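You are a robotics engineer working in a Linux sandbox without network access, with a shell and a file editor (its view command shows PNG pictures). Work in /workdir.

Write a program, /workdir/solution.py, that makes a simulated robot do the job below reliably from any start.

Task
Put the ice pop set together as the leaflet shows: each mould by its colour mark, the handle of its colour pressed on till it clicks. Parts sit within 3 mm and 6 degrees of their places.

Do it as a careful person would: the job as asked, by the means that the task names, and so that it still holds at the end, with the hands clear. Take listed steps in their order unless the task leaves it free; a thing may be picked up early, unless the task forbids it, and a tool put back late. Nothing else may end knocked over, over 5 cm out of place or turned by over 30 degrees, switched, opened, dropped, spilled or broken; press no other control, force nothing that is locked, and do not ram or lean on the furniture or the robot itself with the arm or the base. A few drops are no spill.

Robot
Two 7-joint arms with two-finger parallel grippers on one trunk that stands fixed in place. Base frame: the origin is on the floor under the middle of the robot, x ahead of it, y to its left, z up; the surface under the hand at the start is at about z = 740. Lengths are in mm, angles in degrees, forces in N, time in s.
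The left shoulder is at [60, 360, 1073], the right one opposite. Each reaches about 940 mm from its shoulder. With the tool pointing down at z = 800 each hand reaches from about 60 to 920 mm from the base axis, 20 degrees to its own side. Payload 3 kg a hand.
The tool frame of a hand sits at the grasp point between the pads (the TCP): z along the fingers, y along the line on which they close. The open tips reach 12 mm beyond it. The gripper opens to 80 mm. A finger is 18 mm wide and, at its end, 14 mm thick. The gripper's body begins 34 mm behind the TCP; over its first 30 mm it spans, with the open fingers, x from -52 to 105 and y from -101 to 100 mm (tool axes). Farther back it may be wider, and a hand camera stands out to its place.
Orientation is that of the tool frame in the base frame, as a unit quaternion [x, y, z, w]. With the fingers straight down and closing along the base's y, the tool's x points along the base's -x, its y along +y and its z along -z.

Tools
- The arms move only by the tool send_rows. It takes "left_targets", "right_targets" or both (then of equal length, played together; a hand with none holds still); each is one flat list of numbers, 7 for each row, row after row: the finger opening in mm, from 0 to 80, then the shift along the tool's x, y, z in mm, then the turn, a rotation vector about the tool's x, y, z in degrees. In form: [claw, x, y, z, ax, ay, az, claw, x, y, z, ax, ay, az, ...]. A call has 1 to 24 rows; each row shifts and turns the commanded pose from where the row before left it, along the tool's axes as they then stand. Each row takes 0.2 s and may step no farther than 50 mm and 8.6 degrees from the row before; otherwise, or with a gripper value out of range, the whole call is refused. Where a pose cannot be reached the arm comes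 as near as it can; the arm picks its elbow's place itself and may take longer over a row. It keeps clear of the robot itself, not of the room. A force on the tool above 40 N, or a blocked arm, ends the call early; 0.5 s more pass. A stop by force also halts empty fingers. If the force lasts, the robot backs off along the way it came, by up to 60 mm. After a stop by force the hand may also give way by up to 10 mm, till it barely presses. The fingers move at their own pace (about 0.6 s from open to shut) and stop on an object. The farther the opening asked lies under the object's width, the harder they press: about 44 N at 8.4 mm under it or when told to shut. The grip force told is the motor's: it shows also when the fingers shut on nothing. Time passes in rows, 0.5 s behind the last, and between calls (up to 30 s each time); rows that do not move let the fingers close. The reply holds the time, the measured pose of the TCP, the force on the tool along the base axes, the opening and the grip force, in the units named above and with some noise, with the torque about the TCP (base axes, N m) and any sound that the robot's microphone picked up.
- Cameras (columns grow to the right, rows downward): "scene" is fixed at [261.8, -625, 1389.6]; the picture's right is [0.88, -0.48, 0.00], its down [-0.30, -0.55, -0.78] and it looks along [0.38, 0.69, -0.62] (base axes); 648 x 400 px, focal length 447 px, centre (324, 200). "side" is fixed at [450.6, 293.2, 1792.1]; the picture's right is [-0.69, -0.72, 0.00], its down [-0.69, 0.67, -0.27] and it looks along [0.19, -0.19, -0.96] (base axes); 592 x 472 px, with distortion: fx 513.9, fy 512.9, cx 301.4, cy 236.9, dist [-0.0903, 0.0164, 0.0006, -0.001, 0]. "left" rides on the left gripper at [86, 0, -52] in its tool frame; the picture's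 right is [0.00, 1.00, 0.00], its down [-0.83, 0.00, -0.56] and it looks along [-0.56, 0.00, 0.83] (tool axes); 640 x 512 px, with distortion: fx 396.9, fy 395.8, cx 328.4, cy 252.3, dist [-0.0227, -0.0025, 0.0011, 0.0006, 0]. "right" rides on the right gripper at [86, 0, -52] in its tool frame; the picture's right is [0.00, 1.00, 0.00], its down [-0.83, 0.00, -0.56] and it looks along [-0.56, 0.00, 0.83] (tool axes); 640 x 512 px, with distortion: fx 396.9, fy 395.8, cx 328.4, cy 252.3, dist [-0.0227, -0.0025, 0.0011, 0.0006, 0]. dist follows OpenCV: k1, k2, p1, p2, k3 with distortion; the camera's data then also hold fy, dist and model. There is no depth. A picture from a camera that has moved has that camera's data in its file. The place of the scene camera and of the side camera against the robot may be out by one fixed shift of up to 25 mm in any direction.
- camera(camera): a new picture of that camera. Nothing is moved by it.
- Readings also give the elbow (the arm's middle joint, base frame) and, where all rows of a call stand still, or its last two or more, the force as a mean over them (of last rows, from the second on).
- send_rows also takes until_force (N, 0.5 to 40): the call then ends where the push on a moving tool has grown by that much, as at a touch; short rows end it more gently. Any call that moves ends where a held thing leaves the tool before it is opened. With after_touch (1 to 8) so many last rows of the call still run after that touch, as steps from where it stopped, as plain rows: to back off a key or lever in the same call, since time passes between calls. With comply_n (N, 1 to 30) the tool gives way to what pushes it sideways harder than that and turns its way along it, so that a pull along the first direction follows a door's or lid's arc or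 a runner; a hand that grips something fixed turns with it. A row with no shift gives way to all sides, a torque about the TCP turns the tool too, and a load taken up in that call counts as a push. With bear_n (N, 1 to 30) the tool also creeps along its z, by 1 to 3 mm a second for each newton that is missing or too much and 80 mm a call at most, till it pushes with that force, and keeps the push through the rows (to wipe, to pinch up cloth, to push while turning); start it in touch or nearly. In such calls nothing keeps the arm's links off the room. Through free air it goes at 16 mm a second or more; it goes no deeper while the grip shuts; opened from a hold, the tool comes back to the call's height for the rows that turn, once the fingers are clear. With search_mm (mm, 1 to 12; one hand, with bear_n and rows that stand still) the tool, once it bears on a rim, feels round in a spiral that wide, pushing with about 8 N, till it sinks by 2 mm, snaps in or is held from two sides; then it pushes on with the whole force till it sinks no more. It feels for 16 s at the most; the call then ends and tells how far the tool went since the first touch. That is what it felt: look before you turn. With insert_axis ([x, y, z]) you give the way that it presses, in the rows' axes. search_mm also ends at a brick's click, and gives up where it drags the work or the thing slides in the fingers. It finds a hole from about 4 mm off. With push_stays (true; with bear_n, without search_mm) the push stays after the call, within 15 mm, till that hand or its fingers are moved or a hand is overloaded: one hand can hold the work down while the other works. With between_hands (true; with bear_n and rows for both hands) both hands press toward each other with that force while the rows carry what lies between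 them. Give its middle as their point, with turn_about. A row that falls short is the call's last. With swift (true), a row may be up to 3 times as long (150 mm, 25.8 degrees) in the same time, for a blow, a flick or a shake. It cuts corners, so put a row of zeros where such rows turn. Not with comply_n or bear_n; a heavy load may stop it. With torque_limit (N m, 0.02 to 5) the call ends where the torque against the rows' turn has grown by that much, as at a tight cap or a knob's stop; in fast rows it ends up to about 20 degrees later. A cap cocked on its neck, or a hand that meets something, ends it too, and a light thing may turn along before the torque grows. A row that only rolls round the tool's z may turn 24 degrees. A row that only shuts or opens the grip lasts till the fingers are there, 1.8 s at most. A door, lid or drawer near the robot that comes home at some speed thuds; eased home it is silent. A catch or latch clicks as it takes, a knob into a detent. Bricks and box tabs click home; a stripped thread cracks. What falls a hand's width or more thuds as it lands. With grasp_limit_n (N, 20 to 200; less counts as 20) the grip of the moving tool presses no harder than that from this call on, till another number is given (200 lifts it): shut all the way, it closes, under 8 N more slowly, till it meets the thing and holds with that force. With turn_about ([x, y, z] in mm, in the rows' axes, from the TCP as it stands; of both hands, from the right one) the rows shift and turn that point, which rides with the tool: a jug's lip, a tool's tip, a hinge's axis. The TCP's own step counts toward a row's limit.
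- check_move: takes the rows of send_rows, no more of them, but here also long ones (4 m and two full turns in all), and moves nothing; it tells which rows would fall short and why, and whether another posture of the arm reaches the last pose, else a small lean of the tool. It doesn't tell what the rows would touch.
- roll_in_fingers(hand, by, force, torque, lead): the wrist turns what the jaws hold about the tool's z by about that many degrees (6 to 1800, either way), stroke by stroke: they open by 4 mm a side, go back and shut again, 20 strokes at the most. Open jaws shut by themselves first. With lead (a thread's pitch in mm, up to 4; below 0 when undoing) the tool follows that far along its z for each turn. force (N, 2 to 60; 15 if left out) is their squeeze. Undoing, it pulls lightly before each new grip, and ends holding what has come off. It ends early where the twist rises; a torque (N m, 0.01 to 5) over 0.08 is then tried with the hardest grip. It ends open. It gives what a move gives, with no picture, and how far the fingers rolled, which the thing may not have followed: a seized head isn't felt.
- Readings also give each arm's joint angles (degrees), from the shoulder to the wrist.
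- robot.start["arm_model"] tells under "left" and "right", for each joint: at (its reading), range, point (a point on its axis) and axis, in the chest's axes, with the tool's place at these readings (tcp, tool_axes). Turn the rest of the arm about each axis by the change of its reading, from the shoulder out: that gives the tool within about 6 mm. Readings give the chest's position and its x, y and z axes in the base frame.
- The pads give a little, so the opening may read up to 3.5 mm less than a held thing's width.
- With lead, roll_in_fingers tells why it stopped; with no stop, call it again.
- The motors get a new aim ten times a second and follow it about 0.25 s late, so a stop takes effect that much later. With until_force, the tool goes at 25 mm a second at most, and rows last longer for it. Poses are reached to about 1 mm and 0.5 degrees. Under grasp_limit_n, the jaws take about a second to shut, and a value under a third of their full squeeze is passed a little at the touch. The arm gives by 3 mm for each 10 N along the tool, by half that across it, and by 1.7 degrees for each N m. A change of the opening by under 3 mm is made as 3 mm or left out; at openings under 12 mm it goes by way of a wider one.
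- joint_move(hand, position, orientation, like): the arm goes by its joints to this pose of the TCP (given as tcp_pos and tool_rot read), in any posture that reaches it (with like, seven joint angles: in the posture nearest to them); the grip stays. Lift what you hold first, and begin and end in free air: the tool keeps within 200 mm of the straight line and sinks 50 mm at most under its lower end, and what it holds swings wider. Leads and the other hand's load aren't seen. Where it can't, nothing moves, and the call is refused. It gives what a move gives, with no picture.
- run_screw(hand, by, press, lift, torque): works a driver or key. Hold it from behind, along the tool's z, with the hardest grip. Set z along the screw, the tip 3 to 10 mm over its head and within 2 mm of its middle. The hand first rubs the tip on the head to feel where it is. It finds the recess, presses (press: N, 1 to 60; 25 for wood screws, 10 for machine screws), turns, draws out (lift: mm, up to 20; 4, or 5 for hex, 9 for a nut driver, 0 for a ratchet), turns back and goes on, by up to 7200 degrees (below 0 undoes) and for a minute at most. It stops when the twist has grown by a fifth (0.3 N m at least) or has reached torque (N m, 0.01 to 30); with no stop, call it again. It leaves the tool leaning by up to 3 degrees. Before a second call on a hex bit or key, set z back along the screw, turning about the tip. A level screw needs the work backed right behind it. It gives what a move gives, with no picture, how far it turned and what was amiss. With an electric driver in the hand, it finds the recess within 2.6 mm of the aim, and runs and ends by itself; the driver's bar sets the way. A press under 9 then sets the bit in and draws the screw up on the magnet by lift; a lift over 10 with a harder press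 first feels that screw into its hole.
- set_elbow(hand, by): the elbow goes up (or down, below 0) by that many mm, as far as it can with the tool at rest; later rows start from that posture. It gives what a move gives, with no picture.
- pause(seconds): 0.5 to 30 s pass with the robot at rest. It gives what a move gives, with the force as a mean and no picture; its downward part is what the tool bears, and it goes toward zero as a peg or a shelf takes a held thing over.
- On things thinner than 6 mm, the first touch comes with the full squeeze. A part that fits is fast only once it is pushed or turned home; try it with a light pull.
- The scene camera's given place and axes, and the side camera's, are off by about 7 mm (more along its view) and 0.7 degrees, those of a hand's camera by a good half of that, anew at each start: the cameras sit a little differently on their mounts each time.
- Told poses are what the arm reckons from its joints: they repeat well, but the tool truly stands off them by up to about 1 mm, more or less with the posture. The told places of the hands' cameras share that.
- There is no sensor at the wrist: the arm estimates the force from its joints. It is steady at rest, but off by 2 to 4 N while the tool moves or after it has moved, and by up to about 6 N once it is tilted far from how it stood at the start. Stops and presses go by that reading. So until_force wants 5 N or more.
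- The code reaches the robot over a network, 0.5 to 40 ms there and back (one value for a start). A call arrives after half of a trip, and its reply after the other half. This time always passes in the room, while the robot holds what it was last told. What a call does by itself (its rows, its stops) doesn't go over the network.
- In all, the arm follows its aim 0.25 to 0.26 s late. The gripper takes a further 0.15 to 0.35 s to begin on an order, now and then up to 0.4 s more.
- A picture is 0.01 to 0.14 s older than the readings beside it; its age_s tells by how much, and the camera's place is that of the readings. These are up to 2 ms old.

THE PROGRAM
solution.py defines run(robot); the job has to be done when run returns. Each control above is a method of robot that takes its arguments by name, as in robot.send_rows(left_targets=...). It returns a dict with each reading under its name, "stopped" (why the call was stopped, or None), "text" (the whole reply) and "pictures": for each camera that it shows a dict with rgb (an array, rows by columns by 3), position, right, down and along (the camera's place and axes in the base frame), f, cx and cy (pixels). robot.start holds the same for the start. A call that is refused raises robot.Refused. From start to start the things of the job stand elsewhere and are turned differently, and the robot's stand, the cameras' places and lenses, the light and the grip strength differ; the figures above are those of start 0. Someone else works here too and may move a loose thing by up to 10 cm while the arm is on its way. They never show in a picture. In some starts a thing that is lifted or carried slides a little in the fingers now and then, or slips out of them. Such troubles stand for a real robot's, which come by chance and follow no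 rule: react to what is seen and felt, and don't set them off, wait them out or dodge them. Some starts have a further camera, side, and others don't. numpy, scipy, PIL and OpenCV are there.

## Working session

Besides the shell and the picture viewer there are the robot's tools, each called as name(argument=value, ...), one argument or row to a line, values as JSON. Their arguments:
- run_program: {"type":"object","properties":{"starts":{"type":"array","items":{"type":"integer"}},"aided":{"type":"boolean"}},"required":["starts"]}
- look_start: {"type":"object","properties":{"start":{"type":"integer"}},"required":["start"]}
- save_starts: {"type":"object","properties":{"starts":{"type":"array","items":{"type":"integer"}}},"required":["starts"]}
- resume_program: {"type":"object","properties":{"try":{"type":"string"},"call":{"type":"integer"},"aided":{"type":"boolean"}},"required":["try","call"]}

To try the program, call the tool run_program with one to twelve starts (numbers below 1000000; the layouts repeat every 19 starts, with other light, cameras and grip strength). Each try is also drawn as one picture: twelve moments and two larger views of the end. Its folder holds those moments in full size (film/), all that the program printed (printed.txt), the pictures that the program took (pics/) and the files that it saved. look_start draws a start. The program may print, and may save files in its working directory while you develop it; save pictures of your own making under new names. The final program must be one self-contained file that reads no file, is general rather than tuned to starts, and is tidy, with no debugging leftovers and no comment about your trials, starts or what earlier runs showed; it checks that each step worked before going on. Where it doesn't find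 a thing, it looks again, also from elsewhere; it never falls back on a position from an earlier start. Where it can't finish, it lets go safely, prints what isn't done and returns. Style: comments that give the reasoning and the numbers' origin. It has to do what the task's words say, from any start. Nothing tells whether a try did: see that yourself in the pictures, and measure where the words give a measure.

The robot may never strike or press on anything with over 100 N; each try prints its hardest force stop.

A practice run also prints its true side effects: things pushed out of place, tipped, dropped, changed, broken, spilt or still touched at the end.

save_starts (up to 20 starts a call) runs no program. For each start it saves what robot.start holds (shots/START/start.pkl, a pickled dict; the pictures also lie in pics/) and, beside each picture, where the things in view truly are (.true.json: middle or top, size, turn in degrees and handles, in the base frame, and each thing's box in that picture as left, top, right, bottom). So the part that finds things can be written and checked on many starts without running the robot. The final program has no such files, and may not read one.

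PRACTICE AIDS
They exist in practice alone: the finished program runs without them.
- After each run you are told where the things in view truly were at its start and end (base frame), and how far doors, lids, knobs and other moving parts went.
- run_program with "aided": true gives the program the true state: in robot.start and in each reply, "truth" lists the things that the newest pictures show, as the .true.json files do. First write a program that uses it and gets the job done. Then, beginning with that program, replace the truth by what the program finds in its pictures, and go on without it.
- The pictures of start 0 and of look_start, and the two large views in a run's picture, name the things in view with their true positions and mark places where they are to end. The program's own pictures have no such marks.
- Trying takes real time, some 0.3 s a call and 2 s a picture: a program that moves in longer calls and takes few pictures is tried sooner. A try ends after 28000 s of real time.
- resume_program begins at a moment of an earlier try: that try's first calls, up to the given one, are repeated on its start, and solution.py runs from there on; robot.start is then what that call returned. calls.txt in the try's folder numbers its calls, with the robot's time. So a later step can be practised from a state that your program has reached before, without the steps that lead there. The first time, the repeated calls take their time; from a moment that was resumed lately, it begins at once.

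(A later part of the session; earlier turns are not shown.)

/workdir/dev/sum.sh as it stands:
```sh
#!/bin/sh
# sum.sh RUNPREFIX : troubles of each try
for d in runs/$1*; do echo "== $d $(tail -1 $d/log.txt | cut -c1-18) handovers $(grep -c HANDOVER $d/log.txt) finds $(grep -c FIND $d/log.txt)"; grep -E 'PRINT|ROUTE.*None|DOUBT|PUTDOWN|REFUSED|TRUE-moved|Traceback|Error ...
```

run_program(
  starts=[121,122,123,124,125,126,127,128,129,130,131,132],
)

```text
start 121: the program ran to its end; ended at 954 s after 559 calls; force stops 0; side effects: none; picture: runs/011_start121/film.png
truly, at the start (base frame, mm): ice pop stand middle [636.0, 66.0, 775.0], turned 141.0 degrees; red ice pop mould middle [579.0, 354.0, 758.0], turned -82.0 degrees; orange ice pop mould middle [681.0, 449.0, 758.0], turned -82.0 degrees; yellow ice pop mould middle [591.0, 274.0, 758.0], turned -82.0 degrees; green ice pop mould middle [704.0, 290.0, 758.0], turned -82.0 degrees; blue ice pop mould middle [568.0, 433.0, 758.0], turned -82.0 degrees; purple ice pop mould middle [692.0, 370.0, 758.0], turned -82.0 degrees; red ice pop handle middle [732.0, -403.0, 762.0], turned -64.0 degrees; orange ice pop handle middle [615.0, -403.0, 762.0], turned -85.0 degrees; yellow ice pop handle middle [698.0, -136.0, 802.0], turned 67.0 degrees; green ice pop handle middle [581.0, -264.0, 762.0], turned -172.0 degrees; blue ice pop handle middle [713.0, -262.0, 803.0], turned -90.0 degrees; purple ice pop handle middle [643.0, -182.0, 803.0], turned -90.0 degrees; handle drainer middle [678.0, -262.0, 773.0], turned -90.0 degrees; mould tray middle [636.0, 362.0, 747.0], turned -82.0 degrees; pop leaflet middle [905.0, 91.0, 873.0], turned -86.0 degrees
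truly, at the end (base frame, mm): ice pop stand middle [636.0, 67.0, 775.0], turned 140.0 degrees; red ice pop mould middle [671.0, -2.0, 793.0], turned -40.0 degrees; orange ice pop mould middle [617.0, 45.0, 793.0], turned 140.0 degrees; yellow ice pop mould middle [562.0, 90.0, 793.0], turned 140.0 degrees; green ice pop mould middle [710.0, 42.0, 793.0], turned 140.0 degrees; blue ice pop mould middle [654.0, 89.0, 793.0], turned -40.0 degrees; purple ice pop mould middle [600.0, 134.0, 793.0], turned -40.0 degrees; red ice pop handle middle [671.0, -2.0, 829.0], turned -40.0 degrees; orange ice pop handle middle [617.0, 45.0, 829.0], turned -41.0 degrees; yellow ice pop handle middle [562.0, 90.0, 829.0], turned 140.0 degrees; green ice pop handle middle [710.0, 42.0, 829.0], turned 140.0 degrees; blue ice pop handle middle [654.0, 89.0, 829.0], turned -41.0 degrees; purple ice pop handle middle [600.0, 134.0, 829.0], turned -40.0 degrees; mould tray middle [636.0, 362.0, 747.0], turned -82.0 degrees; handle drainer middle [678.0, -262.0, 773.0], turned -90.0 degrees
All moulds are in and all handles clicked on.

start 122: the program ran to its end; ended at 937 s after 558 calls; force stops 0; side effects: none; picture: runs/011_start122/film.png
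truly, at the start (base frame, mm): ice pop stand middle [678.0, 137.0, 775.0], turned -137.0 degrees; red ice pop mould middle [599.0, 454.0, 758.0], turned -74.0 degrees; orange ice pop mould middle [686.0, 563.0, 758.0], turned -74.0 degrees; yellow ice pop mould middle [621.0, 377.0, 758.0], turned -74.0 degrees; green ice pop mould middle [730.0, 409.0, 758.0], turned -74.0 degrees; blue ice pop mould middle [576.0, 531.0, 758.0], turned -74.0 degrees; purple ice pop mould middle [708.0, 486.0, 758.0], turned -74.0 degrees; red ice pop handle middle [731.0, -331.0, 759.0], turned 91.0 degrees; orange ice pop handle middle [601.0, -313.0, 759.0], turned -123.0 degrees; yellow ice pop handle middle [740.0, -104.0, 803.0], turned -92.0 degrees; green ice pop handle middle [668.0, -182.0, 803.0], turned -92.0 degrees; blue ice pop handle middle [738.0, -184.0, 803.0], turned -92.0 degrees; purple ice pop handle middle [625.0, -103.0, 764.0], turned 98.0 degrees; handle drainer middle [703.0, -183.0, 773.0], turned -92.0 degrees; mould tray middle [653.0, 470.0, 747.0], turned -74.0 degrees
truly, at the end (base frame, mm): ice pop stand middle [679.0, 138.0, 775.0], turned -137.0 degrees; red ice pop mould middle [751.0, 164.0, 793.0], turned 42.0 degrees; orange ice pop mould middle [697.0, 117.0, 793.0], turned 43.0 degrees; yellow ice pop mould middle [645.0, 68.0, 793.0], turned 42.0 degrees; green ice pop mould middle [712.0, 207.0, 793.0], turned 43.0 degrees; blue ice pop mould middle [659.0, 159.0, 793.0], turned 42.0 degrees; purple ice pop mould middle [606.0, 111.0, 793.0], turned 42.0 degrees; red ice pop handle middle [751.0, 164.0, 829.0], turned 42.0 degrees; orange ice pop handle middle [697.0, 117.0, 829.0], turned -138.0 degrees; yellow ice pop handle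 middle [645.0, 68.0, 829.0], turned -138.0 degrees; green ice pop handle middle [712.0, 207.0, 829.0], turned -138.0 degrees; blue ice pop handle middle [659.0, 159.0, 829.0], turned -138.0 degrees; purple ice pop handle middle [606.0, 111.0, 829.0], turned -138.0 degrees; mould tray middle [653.0, 470.0, 747.0], turned -74.0 degrees; handle drainer middle [703.0, -183.0, 773.0], turned -92.0 degrees
All moulds are in and all handles clicked on.

start 123: the program ran to its end; ended at 764 s after 466 calls; force stops 0; side effects: none; picture: runs/011_start123/film.png
truly, at the start (base frame, mm): ice pop stand middle [631.0, 107.0, 775.0], turned -155.0 degrees; red ice pop mould middle [658.0, 415.0, 758.0], turned -95.0 degrees; orange ice pop mould middle [778.0, 484.0, 758.0], turned -95.0 degrees; yellow ice pop mould middle [650.0, 335.0, 758.0], turned -95.0 degrees; green ice pop mould middle [764.0, 325.0, 758.0], turned -95.0 degrees; blue ice pop mould middle [665.0, 495.0, 758.0], turned -95.0 degrees; purple ice pop mould middle [771.0, 405.0, 758.0], turned -95.0 degrees; red ice pop handle middle [725.0, -311.0, 803.0], turned -93.0 degrees; orange ice pop handle middle [667.0, -352.0, 803.0], turned -112.0 degrees; yellow ice pop handle middle [732.0, -152.0, 803.0], turned -93.0 degrees; green ice pop handle middle [598.0, -286.0, 758.0], turned 100.0 degrees; blue ice pop handle middle [729.0, -231.0, 803.0], turned -93.0 degrees; purple ice pop handle middle [603.0, -110.0, 762.0], turned 175.0 degrees; handle drainer middle [694.0, -230.0, 773.0], turned -93.0 degrees; mould tray middle [714.0, 410.0, 747.0], turned -95.0 degrees
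truly, at the end (base frame, mm): ice pop stand middle [630.0, 106.0, 775.0], turned -155.0 degrees; red ice pop mould middle [707.0, 109.0, 793.0], turned 25.0 degrees; orange ice pop mould middle [641.0, 80.0, 793.0], turned 25.0 degrees; yellow ice pop mould middle [576.0, 50.0, 793.0], turned 25.0 degrees; green ice pop mould middle [685.0, 162.0, 793.0], turned 25.0 degrees; blue ice pop mould middle [618.0, 132.0, 793.0], turned 25.0 degrees; purple ice pop mould middle [552.0, 102.0, 793.0], turned 24.0 degrees; red ice pop handle middle [707.0, 109.0, 829.0], turned -155.0 degrees; orange ice pop handle middle [641.0, 80.0, 829.0], turned -155.0 degrees; yellow ice pop handle middle [576.0, 50.0, 829.0], turned -155.0 degrees; green ice pop handle middle [685.0, 162.0, 829.0], turned -155.0 degrees; blue ice pop handle middle [618.0, 132.0, 829.0], turned -155.0 degrees; purple ice pop handle middle [552.0, 102.0, 829.0], turned 25.0 degrees; mould tray middle [714.0, 410.0, 747.0], turned -95.0 degrees; handle drainer middle [694.0, -230.0, 773.0], turned -92.0 degrees
All moulds are in and all handles clicked on.

start 124: the program ran to its end; ended at 822 s after 510 calls; force stops 0; side effects: none; picture: runs/011_start124/film.png
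truly, at the start (base frame, mm): ice pop stand middle [662.0, 85.0, 775.0], turned -166.0 degrees; red ice pop mould middle [599.0, 397.0, 758.0], turned -90.0 degrees; orange ice pop mould middle [713.0, 478.0, 758.0], turned -90.0 degrees; yellow ice pop mould middle [600.0, 317.0, 758.0], turned -90.0 degrees; green ice pop mould middle [714.0, 318.0, 758.0], turned -90.0 degrees; blue ice pop mould middle [599.0, 477.0, 758.0], turned -90.0 degrees; purple ice pop mould middle [713.0, 398.0, 758.0], turned -90.0 degrees; red ice pop handle middle [745.0, -308.0, 803.0], turned -79.0 degrees; orange ice pop handle middle [717.0, -387.0, 759.0], turned -88.0 degrees; yellow ice pop handle middle [713.0, -151.0, 803.0], turned -79.0 degrees; green ice pop handle middle [621.0, -252.0, 759.0], turned -81.0 degrees; blue ice pop handle middle [729.0, -230.0, 803.0], turned -79.0 degrees; purple ice pop handle middle [598.0, -162.0, 759.0], turned -76.0 degrees; handle drainer middle [694.0, -237.0, 773.0], turned -79.0 degrees; mould tray middle [656.0, 398.0, 747.0], turned -90.0 degrees; pop leaflet middle [950.0, 68.0, 873.0], turned -91.0 degrees
truly, at the end (base frame, mm): ice pop stand middle [663.0, 86.0, 775.0], turned -166.0 degrees; red ice pop mould middle [740.0, 75.0, 793.0], turned 14.0 degrees; orange ice pop mould middle [671.0, 57.0, 793.0], turned 14.0 degrees; yellow ice pop mould middle [600.0, 39.0, 793.0], turned 14.0 degrees; green ice pop mould middle [726.0, 131.0, 793.0], turned 15.0 degrees; blue ice pop mould middle [655.0, 114.0, 793.0], turned 14.0 degrees; purple ice pop mould middle [586.0, 97.0, 793.0], turned 14.0 degrees; red ice pop handle middle [740.0, 75.0, 829.0], turned -166.0 degrees; orange ice pop handle middle [671.0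, 57.0, 829.0], turned -166.0 degrees; yellow ice pop handle middle [600.0, 39.0, 829.0], turned -166.0 degrees; green ice pop handle middle [726.0, 131.0, 829.0], turned -166.0 degrees; blue ice pop handle middle [655.0, 114.0, 829.0], turned 14.0 degrees; purple ice pop handle middle [586.0, 97.0, 829.0], turned -166.0 degrees; mould tray middle [656.0, 398.0, 747.0], turned -90.0 degrees; handle drainer middle [695.0, -237.0, 773.0], turned -78.0 degrees
All moulds are in and all handles clicked on.

start 125: the program ran to its end; ended at 883 s after 540 calls; force stops 0; side effects: none; picture: runs/011_start125/film.png
truly, at the start (base frame, mm): ice pop stand middle [695.0, 101.0, 775.0], turned 168.0 degrees; red ice pop mould middle [592.0, 397.0, 758.0], turned -99.0 degrees; orange ice pop mould middle [717.0, 458.0, 758.0], turned -99.0 degrees; yellow ice pop mould middle [579.0, 318.0, 758.0], turned -99.0 degrees; green ice pop mould middle [692.0, 300.0, 758.0], turned -99.0 degrees; blue ice pop mould middle [605.0, 476.0, 758.0], turned -99.0 degrees; purple ice pop mould middle [704.0, 379.0, 758.0], turned -99.0 degrees; red ice pop handle middle [721.0, -277.0, 803.0], turned -99.0 degrees; orange ice pop handle middle [633.0, -331.0, 759.0], turned 50.0 degrees; yellow ice pop handle middle [747.0, -120.0, 803.0], turned -99.0 degrees; green ice pop handle middle [607.0, -179.0, 762.0], turned -38.0 degrees; blue ice pop handle middle [734.0, -198.0, 803.0], turned -99.0 degrees; purple ice pop handle middle [678.0, -108.0, 803.0], turned -99.0 degrees; handle drainer middle [699.0, -193.0, 773.0], turned -99.0 degrees; mould tray middle [648.0, 388.0, 747.0], turned -99.0 degrees
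truly, at the end (base frame, mm): ice pop stand middle [696.0, 102.0, 775.0], turned 168.0 degrees; red ice pop mould middle [760.0, 59.0, 793.0], turned -12.0 degrees; orange ice pop mould middle [689.0, 74.0, 793.0], turned -12.0 degrees; yellow ice pop mould middle [619.0, 89.0, 793.0], turned -12.0 degrees; green ice pop mould middle [772.0, 116.0, 793.0], turned -12.0 degrees; blue ice pop mould middle [701.0, 130.0, 793.0], turned -12.0 degrees; purple ice pop mould middle [632.0, 145.0, 793.0], turned -11.0 degrees; red ice pop handle middle [760.0, 59.0, 829.0], turned 167.0 degrees; orange ice pop handle middle [689.0, 74.0, 829.0], turned 168.0 degrees; yellow ice pop handle middle [619.0, 89.0, 829.0], turned 168.0 degrees; green ice pop handle middle [772.0, 116.0, 829.0], turned -12.0 degrees; blue ice pop handle middle [701.0, 130.0, 829.0], turned -12.0 degrees; purple ice pop handle middle [632.0, 145.0, 829.0], turned -12.0 degrees; mould tray middle [648.0, 388.0, 747.0], turned -99.0 degrees; handle drainer middle [700.0, -193.0, 773.0], turned -100.0 degrees
All moulds are in and all handles clicked on.

start 126: the program ran to its end; ended at 866 s after 524 calls; force stops 0; side effects: none; picture: runs/011_start126/film.png
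truly, at the start (base frame, mm): ice pop stand middle [600.0, 102.0, 775.0], turned 152.0 degrees; red ice pop mould middle [623.0, 406.0, 758.0], turned -102.0 degrees; orange ice pop mould middle [751.0, 461.0, 758.0], turned -102.0 degrees; yellow ice pop mould middle [607.0, 328.0, 758.0], turned -102.0 degrees; green ice pop mould middle [718.0, 304.0, 758.0], turned -102.0 degrees; blue ice pop mould middle [639.0, 484.0, 758.0], turned -102.0 degrees; purple ice pop mould middle [735.0, 383.0, 758.0], turned -102.0 degrees; red ice pop handle middle [696.0, -297.0, 803.0], turned -92.0 degrees; orange ice pop handle middle [632.0, -335.0, 803.0], turned -40.0 degrees; yellow ice pop handle middle [702.0, -137.0, 803.0], turned -92.0 degrees; green ice pop handle middle [581.0, -222.0, 763.0], turned -157.0 degrees; blue ice pop handle middle [699.0, -217.0, 803.0], turned -92.0 degrees; purple ice pop handle middle [586.0, -88.0, 759.0], turned 177.0 degrees; mould tray middle [679.0, 394.0, 747.0], turned -102.0 degrees; handle drainer middle [664.0, -216.0, 773.0], turned -92.0 degrees
truly, at the end (base frame, mm): ice pop stand middle [600.0, 102.0, 775.0], turned 152.0 degrees; red ice pop mould middle [650.0, 41.0, 793.0], turned 152.0 degrees; orange ice pop mould middle [586.0, 76.0, 793.0], turned 152.0 degrees; yellow ice pop mould middle [524.0, 109.0, 793.0], turned 152.0 degrees; green ice pop mould middle [677.0, 94.0, 793.0], turned -28.0 degrees; blue ice pop mould middle [613.0, 127.0, 793.0], turned -28.0 degrees; purple ice pop mould middle [550.0, 161.0, 793.0], turned -28.0 degrees; red ice pop handle middle [650.0, 41.0, 829.0], turned -28.0 degrees; orange ice pop handle middle [586.0, 76.0, 829.0], turned -28.0 degrees; yellow ice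 pop handle middle [524.0, 109.0, 829.0], turned -28.0 degrees; green ice pop handle middle [677.0, 94.0, 829.0], turned -28.0 degrees; blue ice pop handle middle [613.0, 127.0, 829.0], turned -28.0 degrees; purple ice pop handle middle [550.0, 161.0, 829.0], turned -28.0 degrees; mould tray middle [679.0, 394.0, 747.0], turned -102.0 degrees; handle drainer middle [666.0, -214.0, 773.0], turned -92.0 degrees
All moulds are in and all handles clicked on.

start 127: the program ran to its end; ended at 845 s after 512 calls; force stops 0; side effects: none; picture: runs/011_start127/film.png
truly, at the start (base frame, mm): ice pop stand middle [696.0, 121.0, 775.0], turned -22.0 degrees; red ice pop mould middle [606.0, 428.0, 758.0], turned -108.0 degrees; orange ice pop mould middle [739.0, 468.0, 758.0], turned -108.0 degrees; yellow ice pop mould middle [581.0, 352.0, 758.0], turned -108.0 degrees; green ice pop mould middle [689.0, 316.0, 758.0], turned -108.0 degrees; blue ice pop mould middle [631.0, 504.0, 758.0], turned -108.0 degrees; purple ice pop mould middle [714.0, 392.0, 758.0], turned -108.0 degrees; red ice pop handle middle [713.0, -292.0, 803.0], turned -90.0 degrees; orange ice pop handle middle [655.0, -358.0, 762.0], turned 95.0 degrees; yellow ice pop handle middle [713.0, -132.0, 803.0], turned -90.0 degrees; green ice pop handle middle [643.0, -212.0, 803.0], turned -90.0 degrees; blue ice pop handle middle [713.0, -212.0, 803.0], turned -90.0 degrees; purple ice pop handle middle [591.0, -80.0, 759.0], turned -163.0 degrees; handle drainer middle [678.0, -212.0, 773.0], turned -90.0 degrees; mould tray middle [660.0, 410.0, 747.0], turned -108.0 degrees
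truly, at the end (base frame, mm): ice pop stand middle [697.0, 121.0, 775.0], turned -22.0 degrees; red ice pop mould middle [642.0, 174.0, 793.0], turned -22.0 degrees; orange ice pop mould middle [709.0, 147.0, 793.0], turned -22.0 degrees; yellow ice pop mould middle [775.0, 119.0, 793.0], turned 158.0 degrees; green ice pop mould middle [620.0, 121.0, 793.0], turned 158.0 degrees; blue ice pop mould middle [687.0, 94.0, 793.0], turned 158.0 degrees; purple ice pop mould middle [753.0, 66.0, 793.0], turned 157.0 degrees; red ice pop handle middle [642.0, 174.0, 829.0], turned -22.0 degrees; orange ice pop handle middle [709.0, 147.0, 829.0], turned -22.0 degrees; yellow ice pop handle middle [775.0, 119.0, 829.0], turned -22.0 degrees; green ice pop handle middle [620.0, 121.0, 829.0], turned -22.0 degrees; blue ice pop handle middle [687.0, 94.0, 829.0], turned 158.0 degrees; purple ice pop handle middle [753.0, 66.0, 829.0], turned -23.0 degrees; mould tray middle [660.0, 410.0, 747.0], turned -108.0 degrees; handle drainer middle [678.0, -212.0, 773.0], turned -90.0 degrees
All moulds are in and all handles clicked on.

start 128: the program ran to its end; ended at 769 s after 445 calls; force stops 0; side effects: none; picture: runs/011_start128/film.png
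truly, at the start (base frame, mm): ice pop stand middle [648.0, 13.0, 775.0], turned -17.0 degrees; red ice pop mould middle [608.0, 304.0, 758.0], turned -97.0 degrees; orange ice pop mould middle [730.0, 370.0, 758.0], turned -97.0 degrees; yellow ice pop mould middle [598.0, 225.0, 758.0], turned -97.0 degrees; green ice pop mould middle [711.0, 211.0, 758.0], turned -97.0 degrees; blue ice pop mould middle [617.0, 383.0, 758.0], turned -97.0 degrees; purple ice pop mould middle [721.0, 291.0, 758.0], turned -97.0 degrees; red ice pop handle middle [714.0, -394.0, 803.0], turned 99.0 degrees; orange ice pop handle middle [575.0, -313.0, 759.0], turned -123.0 degrees; yellow ice pop handle middle [711.0, -191.0, 803.0], turned -91.0 degrees; green ice pop handle middle [640.0, -270.0, 803.0], turned -91.0 degrees; blue ice pop handle middle [710.0, -271.0, 803.0], turned -91.0 degrees; purple ice pop handle middle [641.0, -190.0, 803.0], turned -91.0 degrees; handle drainer middle [675.0, -271.0, 773.0], turned -91.0 degrees; mould tray middle [664.0, 297.0, 747.0], turned -97.0 degrees
truly, at the end (base frame, mm): ice pop stand middle [648.0, 14.0, 775.0], turned -17.0 degrees; red ice pop mould middle [587.0, 62.0, 793.0], turned -16.0 degrees; orange ice pop mould middle [657.0, 42.0, 793.0], turned -17.0 degrees; yellow ice pop mould middle [726.0, 20.0, 793.0], turned -17.0 degrees; green ice pop mould middle [570.0, 7.0, 793.0], turned 164.0 degrees; blue ice pop mould middle [639.0, -14.0, 793.0], turned 163.0 degrees; purple ice pop mould middle [708.0, -35.0, 793.0], turned -17.0 degrees; red ice pop handle middle [587.0, 62.0, 829.0], turned 163.0 degrees; orange ice pop handle middle [657.0, 42.0, 829.0], turned 163.0 degrees; yellow ice pop handle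 middle [726.0, 20.0, 829.0], turned -17.0 degrees; green ice pop handle middle [570.0, 7.0, 829.0], turned -17.0 degrees; blue ice pop handle middle [639.0, -14.0, 829.0], turned -17.0 degrees; purple ice pop handle middle [708.0, -35.0, 829.0], turned 163.0 degrees; handle drainer middle [675.0, -271.0, 773.0], turned -91.0 degrees; mould tray middle [664.0, 297.0, 747.0], turned -97.0 degrees
All moulds are in and all handles clicked on.

start 129: the program ran to its end; ended at 725 s after 439 calls; force stops 0; side effects: none; picture: runs/011_start129/film.png
truly, at the start (base frame, mm): ice pop stand middle [678.0, 65.0, 775.0], turned -171.0 degrees; red ice pop mould middle [600.0, 343.0, 758.0], turned -80.0 degrees; orange ice pop mould middle [699.0, 441.0, 758.0], turned -80.0 degrees; yellow ice pop mould middle [613.0, 264.0, 758.0], turned -80.0 degrees; green ice pop mould middle [726.0, 283.0, 758.0], turned -80.0 degrees; blue ice pop mould middle [586.0, 422.0, 758.0], turned -80.0 degrees; purple ice pop mould middle [712.0, 362.0, 758.0], turned -80.0 degrees; red ice pop handle middle [765.0, -321.0, 803.0], turned -80.0 degrees; orange ice pop handle middle [696.0, -333.0, 803.0], turned -80.0 degrees; yellow ice pop handle middle [738.0, -163.0, 803.0], turned -80.0 degrees; green ice pop handle middle [639.0, -257.0, 764.0], turned 127.0 degrees; blue ice pop handle middle [752.0, -242.0, 803.0], turned -80.0 degrees; purple ice pop handle middle [654.0, -128.0, 801.0], turned 56.0 degrees; handle drainer middle [717.0, -248.0, 773.0], turned -80.0 degrees; mould tray middle [656.0, 353.0, 747.0], turned -80.0 degrees
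truly, at the end (base frame, mm): ice pop stand middle [679.0, 66.0, 775.0], turned -171.0 degrees; red ice pop mould middle [755.0, 49.0, 793.0], turned 9.0 degrees; orange ice pop mould middle [684.0, 36.0, 793.0], turned 9.0 degrees; yellow ice pop mould middle [613.0, 25.0, 793.0], turned -171.0 degrees; green ice pop mould middle [745.0, 105.0, 793.0], turned 10.0 degrees; blue ice pop mould middle [675.0, 94.0, 793.0], turned 9.0 degrees; purple ice pop mould middle [604.0, 82.0, 793.0], turned 10.0 degrees; red ice pop handle middle [755.0, 49.0, 829.0], turned 9.0 degrees; orange ice pop handle middle [684.0, 36.0, 829.0], turned 10.0 degrees; yellow ice pop handle middle [613.0, 25.0, 829.0], turned -171.0 degrees; green ice pop handle middle [745.0, 105.0, 829.0], turned -171.0 degrees; blue ice pop handle middle [675.0, 94.0, 829.0], turned 10.0 degrees; purple ice pop handle middle [604.0, 82.0, 829.0], turned 9.0 degrees; mould tray middle [656.0, 353.0, 747.0], turned -80.0 degrees; handle drainer middle [717.0, -248.0, 773.0], turned -80.0 degrees
All moulds are in and all handles clicked on.

start 130: the program ran to its end; ended at 761 s after 466 calls; force stops 0; side effects: none; picture: runs/011_start130/film.png
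truly, at the start (base frame, mm): ice pop stand middle [647.0, -58.0, 775.0], turned 19.0 degrees; red ice pop mould middle [568.0, 334.0, 758.0], turned -89.0 degrees; orange ice pop mould middle [680.0, 416.0, 758.0], turned -89.0 degrees; yellow ice pop mould middle [570.0, 254.0, 758.0], turned -89.0 degrees; green ice pop mould middle [684.0, 256.0, 758.0], turned -89.0 degrees; blue ice pop mould middle [566.0, 414.0, 758.0], turned -89.0 degrees; purple ice pop mould middle [682.0, 336.0, 758.0], turned -89.0 degrees; red ice pop handle middle [727.0, -378.0, 803.0], turned -83.0 degrees; orange ice pop handle middle [597.0, -409.0, 762.0], turned -177.0 degrees; yellow ice pop handle middle [708.0, -219.0, 803.0], turned -83.0 degrees; green ice pop handle middle [648.0, -307.0, 803.0], turned -83.0 degrees; blue ice pop handle middle [718.0, -298.0, 803.0], turned -83.0 degrees; purple ice pop handle middle [574.0, -202.0, 759.0], turned -65.0 degrees; mould tray middle [625.0, 335.0, 747.0], turned -89.0 degrees; handle drainer middle [683.0, -303.0, 773.0], turned -83.0 degrees
truly, at the end (base frame, mm): ice pop stand middle [648.0, -58.0, 775.0], turned 19.0 degrees; red ice pop mould middle [570.0, -55.0, 793.0], turned 19.0 degrees; orange ice pop mould middle [638.0, -32.0, 793.0], turned 19.0 degrees; yellow ice pop mould middle [706.0, -8.0, 793.0], turned 19.0 degrees; green ice pop mould middle [589.0, -110.0, 793.0], turned -160.0 degrees; blue ice pop mould middle [657.0, -86.0, 793.0], turned 19.0 degrees; purple ice pop mould middle [725.0, -63.0, 793.0], turned 19.0 degrees; red ice pop handle middle [570.0, -55.0, 829.0], turned -161.0 degrees; orange ice pop handle middle [638.0, -32.0, 829.0], turned -161.0 degrees; yellow ice pop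 handle middle [706.0, -8.0, 829.0], turned 19.0 degrees; green ice pop handle middle [589.0, -110.0, 829.0], turned 19.0 degrees; blue ice pop handle middle [657.0, -86.0, 829.0], turned 19.0 degrees; purple ice pop handle middle [725.0, -63.0, 829.0], turned 19.0 degrees; mould tray middle [625.0, 335.0, 747.0], turned -89.0 degrees; handle drainer middle [682.0, -303.0, 773.0], turned -83.0 degrees
All moulds are in and all handles clicked on.

start 131: the program ran to its end; ended at 1095 s after 663 calls; force stops 0; side effects: none; picture: runs/011_start131/film.png
truly, at the start (base frame, mm): ice pop stand middle [641.0, 100.0, 775.0], turned -172.0 degrees; red ice pop mould middle [589.0, 394.0, 758.0], turned -98.0 degrees; orange ice pop mould middle [714.0, 457.0, 758.0], turned -98.0 degrees; yellow ice pop mould middle [578.0, 315.0, 758.0], turned -98.0 degrees; green ice pop mould middle [691.0, 298.0, 758.0], turned -98.0 degrees; blue ice pop mould middle [601.0, 473.0, 758.0], turned -98.0 degrees; purple ice pop mould middle [702.0, 377.0, 758.0], turned -98.0 degrees; red ice pop handle middle [818.0, -324.0, 759.0], turned 79.0 degrees; orange ice pop handle middle [662.0, -338.0, 759.0], turned -105.0 degrees; yellow ice pop handle middle [750.0, -109.0, 803.0], turned -81.0 degrees; green ice pop handle middle [643.0, -252.0, 762.0], turned -141.0 degrees; blue ice pop handle middle [762.0, -188.0, 803.0], turned -81.0 degrees; purple ice pop handle middle [653.0, -55.0, 759.0], turned -59.0 degrees; mould tray middle [645.0, 386.0, 747.0], turned -98.0 degrees; handle drainer middle [728.0, -193.0, 773.0], turned -81.0 degrees
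truly, at the end (base frame, mm): ice pop stand middle [641.0, 100.0, 775.0], turned -172.0 degrees; red ice pop mould middle [716.0, 81.0, 793.0], turned 8.0 degrees; orange ice pop mould middle [645.0, 71.0, 793.0], turned 8.0 degrees; yellow ice pop mould middle [573.0, 62.0, 793.0], turned -172.0 degrees; green ice pop mould middle [709.0, 139.0, 793.0], turned 8.0 degrees; blue ice pop mould middle [636.0, 129.0, 793.0], turned 9.0 degrees; purple ice pop mould middle [565.0, 120.0, 793.0], turned 8.0 degrees; red ice pop handle middle [716.0, 81.0, 829.0], turned 8.0 degrees; orange ice pop handle middle [645.0, 71.0, 829.0], turned -172.0 degrees; yellow ice pop handle middle [573.0, 62.0, 829.0], turned -172.0 degrees; green ice pop handle middle [709.0, 139.0, 829.0], turned -172.0 degrees; blue ice pop handle middle [636.0, 129.0, 829.0], turned 8.0 degrees; purple ice pop handle middle [565.0, 120.0, 829.0], turned 7.0 degrees; mould tray middle [645.0, 386.0, 747.0], turned -98.0 degrees
All moulds are in and all handles clicked on.

start 132: the program ran to its end; ended at 797 s after 473 calls; force stops 0; side effects: none; picture: runs/011_start132/film.png
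truly, at the start (base frame, mm): ice pop stand middle [666.0, 94.0, 775.0], turned -132.0 degrees; red ice pop mould middle [585.0, 393.0, 758.0], turned -74.0 degrees; orange ice pop mould middle [673.0, 501.0, 758.0], turned -74.0 degrees; yellow ice pop mould middle [607.0, 316.0, 758.0], turned -74.0 degrees; green ice pop mould middle [717.0, 348.0, 758.0], turned -74.0 degrees; blue ice pop mould middle [563.0, 470.0, 758.0], turned -74.0 degrees; purple ice pop mould middle [695.0, 424.0, 758.0], turned -74.0 degrees; red ice pop handle middle [735.0, -278.0, 803.0], turned -75.0 degrees; orange ice pop handle middle [624.0, -326.0, 763.0], turned 173.0 degrees; yellow ice pop handle middle [695.0, -123.0, 803.0], turned -75.0 degrees; green ice pop handle middle [647.0, -218.0, 803.0], turned -75.0 degrees; blue ice pop handle middle [715.0, -200.0, 803.0], turned -75.0 degrees; purple ice pop handle middle [590.0, -167.0, 759.0], turned -75.0 degrees; handle drainer middle [681.0, -209.0, 773.0], turned -75.0 degrees; mould tray middle [640.0, 409.0, 747.0], turned -74.0 degrees; pop leaflet middle [926.0, -19.0, 873.0], turned -88.0 degrees
truly, at the end (base frame, mm): ice pop stand middle [666.0, 94.0, 775.0], turned -132.0 degrees; red ice pop mould middle [736.0, 128.0, 793.0], turned 49.0 degrees; orange ice pop mould middle [688.0, 74.0, 793.0], turned 48.0 degrees; yellow ice pop mould middle [640.0, 22.0, 793.0], turned -132.0 degrees; green ice pop mould middle [692.0, 167.0, 793.0], turned 48.0 degrees; blue ice pop mould middle [645.0, 113.0, 793.0], turned 48.0 degrees; purple ice pop mould middle [597.0, 59.0, 793.0], turned 49.0 degrees; red ice pop handle middle [736.0, 128.0, 829.0], turned -132.0 degrees; orange ice pop handle middle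 [688.0, 74.0, 829.0], turned 49.0 degrees; yellow ice pop handle middle [640.0, 22.0, 829.0], turned -132.0 degrees; green ice pop handle middle [692.0, 167.0, 829.0], turned -131.0 degrees; blue ice pop handle middle [645.0, 113.0, 829.0], turned 48.0 degrees; purple ice pop handle middle [597.0, 59.0, 829.0], turned 48.0 degrees; mould tray middle [640.0, 409.0, 747.0], turned -74.0 degrees; handle drainer middle [681.0, -209.0, 773.0], turned -75.0 degrees
All moulds are in and all handles clicked on.
```

```bash
cd /workdir; cp -r src dev/src_v10; sh dev/sum.sh 011 | cut -c1-170; ls runs/011_start121; cat runs/011_start121/printed.txt
```

```text
== runs/011_start121 [ 559  953.5 1390] handovers 4 finds 0
[ 411] the red handle did not go home.
[ 559] PRINT All moulds are in and all handles clicked on.
== runs/011_start122 [ 558  937.0 1439] handovers 6 finds 0
[ 327] the red handle has slid in the right hand.
[ 526] the green handle did not go home.
[ 558] PRINT All moulds are in and all handles clicked on.
== runs/011_start123 [ 466  764.3 1188] handovers 2 finds 1
[ 118] the red mould slipped out of the left hand.
[ 466] PRINT All moulds are in and all handles clicked on.
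== runs/011_start124 [ 510  821.8 1260] handovers 5 finds 0
[ 510] PRINT All moulds are in and all handles clicked on.
== runs/011_start125 [ 540  883.4 1345] handovers 4 finds 2
[  97] the orange mould slipped out of the left hand.
[ 108] things are not where they were near the orange mould.
[ 540] PRINT All moulds are in and all handles clicked on.
== runs/011_start126 [ 524  866.4 1347] handovers 4 finds 0
[ 314] the red handle did not go home.
[ 524] PRINT All moulds are in and all handles clicked on.
== runs/011_start127 [ 512  845.0 1275] handovers 4 finds 1
[  14]       travel off left [-8.4  0.1  8.3  0.1 -0.9 -0.2  0.8] [-0.3  0.3  0.1 -0.1 -0.1 -0.1]
[ 414] the blue handle slipped out of the right hand.
[ 512] PRINT All moulds are in and all handles clicked on.
== runs/011_start128 [ 445  769.3 1221] handovers 1 finds 0
[ 445] PRINT All moulds are in and all handles clicked on.
== runs/011_start129 [ 439  725.3 1105] handovers 1 finds 0
[ 439] PRINT All moulds are in and all handles clicked on.
== runs/011_start130 [ 466  760.6 1180] handovers 3 finds 0
[ 466] PRINT All moulds are in and all handles clicked on.
== runs/011_start131 [ 663 1094.6 1578] handovers 9 finds 0
[ 165]       travel off right [-11.    0.1  11.   -0.2  -1.6   0.6   1.4] [ 0.2 -0.1 -0.3  0.1  0.   0.2]
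[ 383] the red handle did not go home.
[ 398] the red handle did not go home.
[ 420] the red handle did not go home.
[ 663] PRINT All moulds are in and all handles clicked on.
== runs/011_start132 [ 473  797.0 1172] handovers 2 finds 1
[ 113]       travel off left [-2.5  0.2  4.7 -1.5 11.3 -0.3 -9.8] [ 0.2 -0.1 -0.1 -0.1 -0.1 -0. ]
[ 313] the red handle slipped out of the right hand.
[ 473] PRINT All moulds are in and all handles clicked on.
calls.txt
film
film.png
log.txt
pics
printed.txt
rec.pkl
snap.pkl
solution.py
All moulds are in and all handles clicked on.
```

View /workdir/runs/011_start131/film.png

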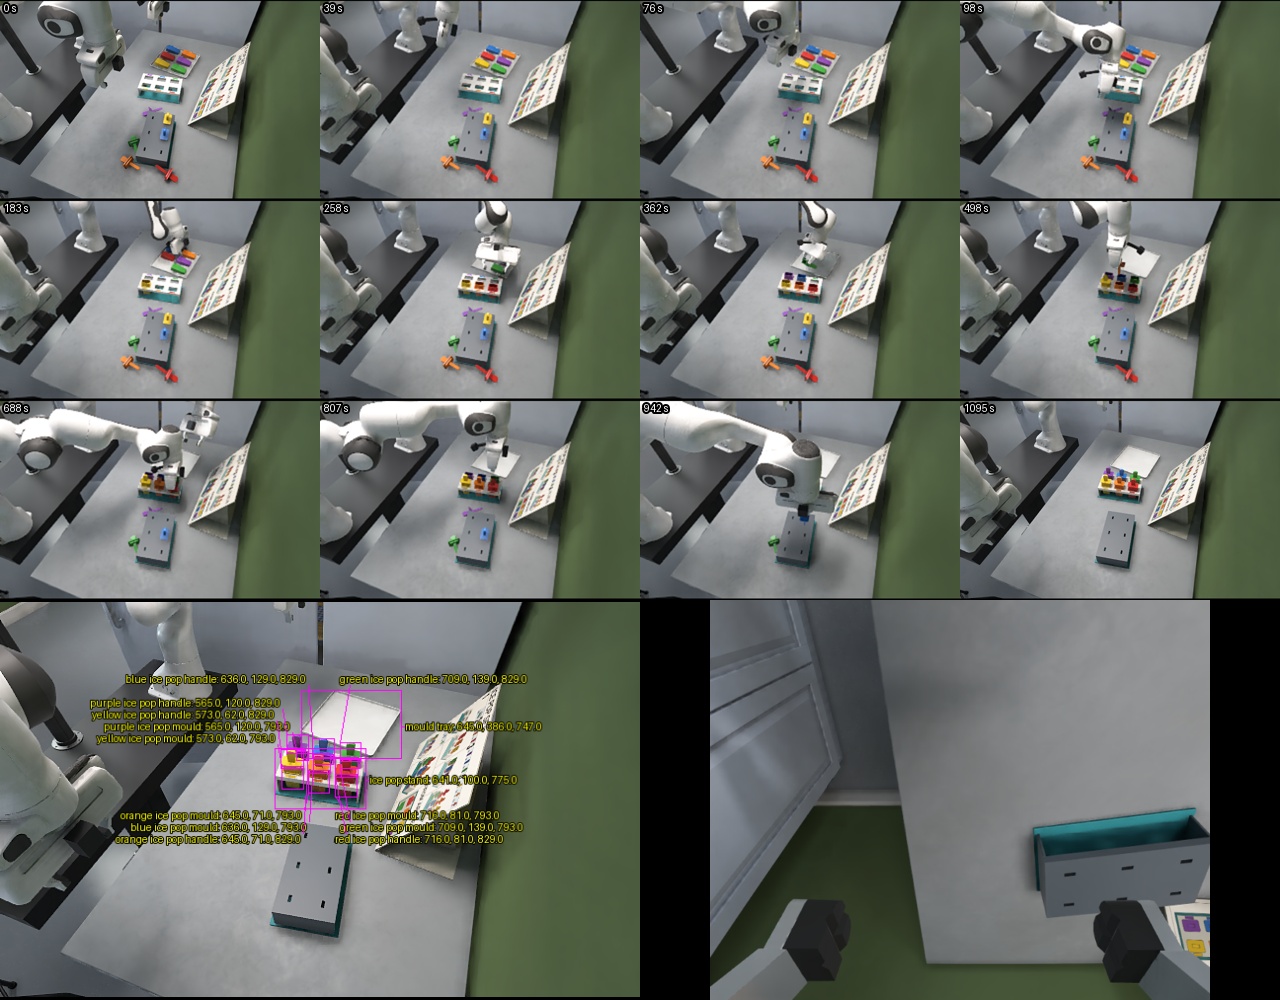

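```bash
cd /workdir; for s in 121 122 126 131; do echo == $s; grep -v photo runs/011_start$s/log.txt | grep -B9 -A9 "did not go home" | grep -vE "watch|stand share" | cut -c1-200 | sed 's/stopped: stopped in//;s/the force on the tool changed by as much as//'; done
```

```text
== 121
[ 390  654.1 1022]    held left 
[ 390  654.1 1022] PLACE red handle left w9 p[ 0.  0. 37.] lean0 gap 0
[ 402  671.2 1048]       fit handle views 2 score 0.93 moved 2.7
[ 402  671.2 1048]    grasp True left change [ 0.   0.7  1.7 -0.3  0.9 -0.2] 
[ 405  683.2 1062]    .. send_rows ['left_targets']  row 20 (left hand):   [] [1.2, -2.1, 0.7] [-0.3, -1.4, -0.1]
[ 408  689.9 1073]    .. send_rows ['left_targets']  row 18 (left hand):   [] [0.6, -0.7, 4.1] [-0.1, -0.8, -0.3]
[ 410  692.3 1077]    press False [-2.9 -1.2 -2.1  0.   0.4 -0. ]
[ 411  695.1 1080] PRINT Trouble: the red handle did not go home.
[ 411  695.1 1080] PLACE red handle left w9 p[-0. -1. 39.] lean1 gap -0
[ 420  705.6 1094]       fit handle views 2 score 0.88 moved 10.8
[ 420  705.6 1094]    grasp True left change [-0.6 -0.  -0.8 -0.1  8.2 -0.1] 
[ 423  718.1 1108]    .. send_rows ['left_targets']  row 22 (left hand):   ['heard: snap'] [1.0, -0.4, 2.6] [-1.1, -1.4, 1.3]
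[ 425  720.6 1111]    press True [ 0.7 -1.4  0.3 -0.3 -0.8  0. ]
[ 430  726.3 1118]       fit handle views 2 score 0.99 moved 2.4
[ 430  726.3 1118]    rest red handle [671.6  -1.3 829.2] done  off seat [ 0.8  1.1  0.5 -0.5  0.6 -1.1]
== 122
[ 508  846.4 1340]    held left 
[ 508  846.4 1340] PLACE green handle left w8 p[ 0.  0. 37.] lean15 gap 0
[ 517  859.9 1358]       fit handle views 2 score 0.88 moved 2.1
[ 517  859.9 1358]    grasp True left change [ 1.3 -1.4  0.6 -0.1 -0.3  0.2] 
[ 520  872.1 1370]    .. send_rows ['left_targets']  row 18 (left hand):   [] [-0.6, 2.2, 1.8] [0.6, 0.1, 0.8]
[ 523  879.0 1380]    .. send_rows ['left_targets']  row 20 (left hand):   [] [-2.9, 2.2, 6.9] [0.1, -0.8, 0.8]
[ 525  881.4 1384]    press False [ 2.4  0.7 -1.6 -0.2  0.5  0.1]
[ 526  884.1 1387] PRINT Trouble: the green handle did not go home.
[ 526  884.1 1387] PLACE green handle left w8 p[ 1.  1. 38.] lean15 gap 0
[ 536  896.6 1404]       fit handle views 2 score 0.87 moved 6.5
[ 536  896.6 1404]    grasp True left change [-0.7 -0.2 -0.9  0.  -4.3 -0.1] 
[ 539  909.6 1417]    .. send_rows ['left_targets']  row 19 (left hand):   ['heard: snap'] [-1.3, 1.7, 5.0] [-0.2, 1.3, 1.3]
[ 541  912.1 1420]    press True [ 0.2 -0.4 -0.3 -0.3  0.2 -0.2]
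[ 546  917.4 1425]       fit handle views 2 score 0.94 moved 1.4
[ 546  917.4 1425]    rest green handle [712.  207.9 829.5] done  off seat [-0.5 -0.4  0.4  0.3  0.5 -0.6]
== 126
[ 297  499.4  845]    held right 
[ 297  499.4  845] PLACE red handle right w9 p[ 0.  0. 37.] lean0 gap -0
[ 305  507.8  859]       fit handle views 2 score 0.84 moved 3.0
[ 305  507.8  859]    grasp True right change [-0.1 -2.7  0.9 -0.1 -0.3 -0. ] 
[ 308  519.4  872]    .. send_rows ['right_targets']  row 16 (right hand):  [] [-1.7, 0.5, -0.2] [-0.7, 0.2, 0.4]
[ 311  526.1  883]    .. send_rows ['right_targets']  row 19 (right hand):  [] [-1.1, -0.9, -0.7] [-1.6, 0.5, 4.9]
[ 313  528.5  887]    press False [ 1.2  0.3 -2.2  0.4 -0.2 -0.1]
[ 314  531.2  890] PRINT Trouble: the red handle did not go home.
[ 314  531.2  890] PLACE red handle right w9 p[-0.  3. 38.] lean0 gap 0
[ 324  541.5  905]       fit handle views 2 score 0.87 moved 10.7
[ 324  541.5  905]    grasp True right change [ 0.1 -0.2 -1.2  0.   7.6 -0. ] 
[ 327  554.2  920]    .. send_rows ['right_targets']  row 21 (right hand):  ['heard: snap'] [-0.5, -0.2, 0.0] [-2.2, 1.8, 3.0]
[ 329  556.6  923]    press True [ 0.1 -0.6 -0.1  0.4 -0.3 -0.2]
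[ 334  561.8  930]       fit handle views 2 score 0.97 moved 1.7
[ 334  561.8  930]    rest red handle [650.3  43.  830.1] done  off seat [-0.1 -0.3  1.2 -0.1  0.4  0.6]
== 131
[ 363  593.2  942]       fit handle views 1 score 0.84 moved 0.1
[ 363  593.2  942]    held right 
[ 363  593.2  942] PLACE red handle right w9 p[ 0.  0. 37.] lean0 gap 0
[ 375  609.4  968]       fit handle views 2 score 0.87 moved 2.7
[ 375  609.4  968]    grasp True right change [ 2.3  0.2  1.2 -0.  -0.2 -0. ] 
[ 378  622.8  983]    .. send_rows ['right_targets']  row 23 (right hand):  [] [0.6, 3.1, 2.1] [-2.8, 0.5, 0.7]
[ 382  630.8  995]    press False [-4.   0.6  0.6 -0.2 -1.3  0.1]
[ 383  633.5  998] PRINT Trouble: the red handle did not go home.
[ 383  633.5  998] PLACE red handle right w8 p[-2.  0. 38.] lean0 gap 0
[ 395  649.5 1021]       fit handle views 2 score 0.80 moved 9.4
[ 395  649.5 1021]    grasp True right change [-1.5 -2.  -2.6  0.4  6.6  0.1] 
[ 397  657.5 1030]    press False [  9.1  -0.1 -12.    0.4   4.4   0.4]
[ 398  660.0 1033] PRINT Trouble: the red handle did not go home.
[ 398  660.0 1034] PLACE red handle right w8 p[-1. -2. 36.] lean6 gap 0
[ 412  680.2 1063]       fit handle views 2 score 0.85 moved 2.7
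[ 412  680.2 1063]    grasp True right change [ 1.1  1.9  0.1 -0.3 -0.6  0. ] 
[ 415  693.3 1079]    .. send_rows ['right_targets']  row 22 (right hand):  [] [0.1, 0.8, 2.9] [-1.3, 0.1, 0.9]
[ 419  701.4 1093]    press False [-3.6  1.1 -0.6  0.  -1.6  0.2]
[ 420  704.1 1097] PRINT Trouble: the red handle did not go home.
[ 420  704.1 1102] HANDOVER red handle to left w3 p[  0.   0. -27.] lean120 at [ 460. -130.  860.]
[ 435  727.7 1139]       fit handle views 2 score 0.82 moved 10.7
[ 435  727.7 1139]    grasp True right change [ 2.3 -0.4 -1.7 -0.1  6.  -0. ] 
[ 438  733.4 1144]    grip True opening 2.9 of 3 force 32.7 at [-0.1 -0.3  0.   0.1 -0.3  0.1] F [-0.8  2.5  2.3]
[ 441  736.0 1148]       fit handle views 1 score 0.99 moved 0.0
[ 441  736.0 1148]    held left 
[ 441  736.0 1153] HANDOVER red handle to right w8 p[ 0.  0. 37.] lean0 at [ 530. -130.  860.]
[ 455  756.7 1183]       fit handle views 2 score 0.91 moved 2.3
[ 455  756.7 1183]    grasp True left change [-0.3 -0.9 -1.3  0.2  1.8 -0. ] 
```

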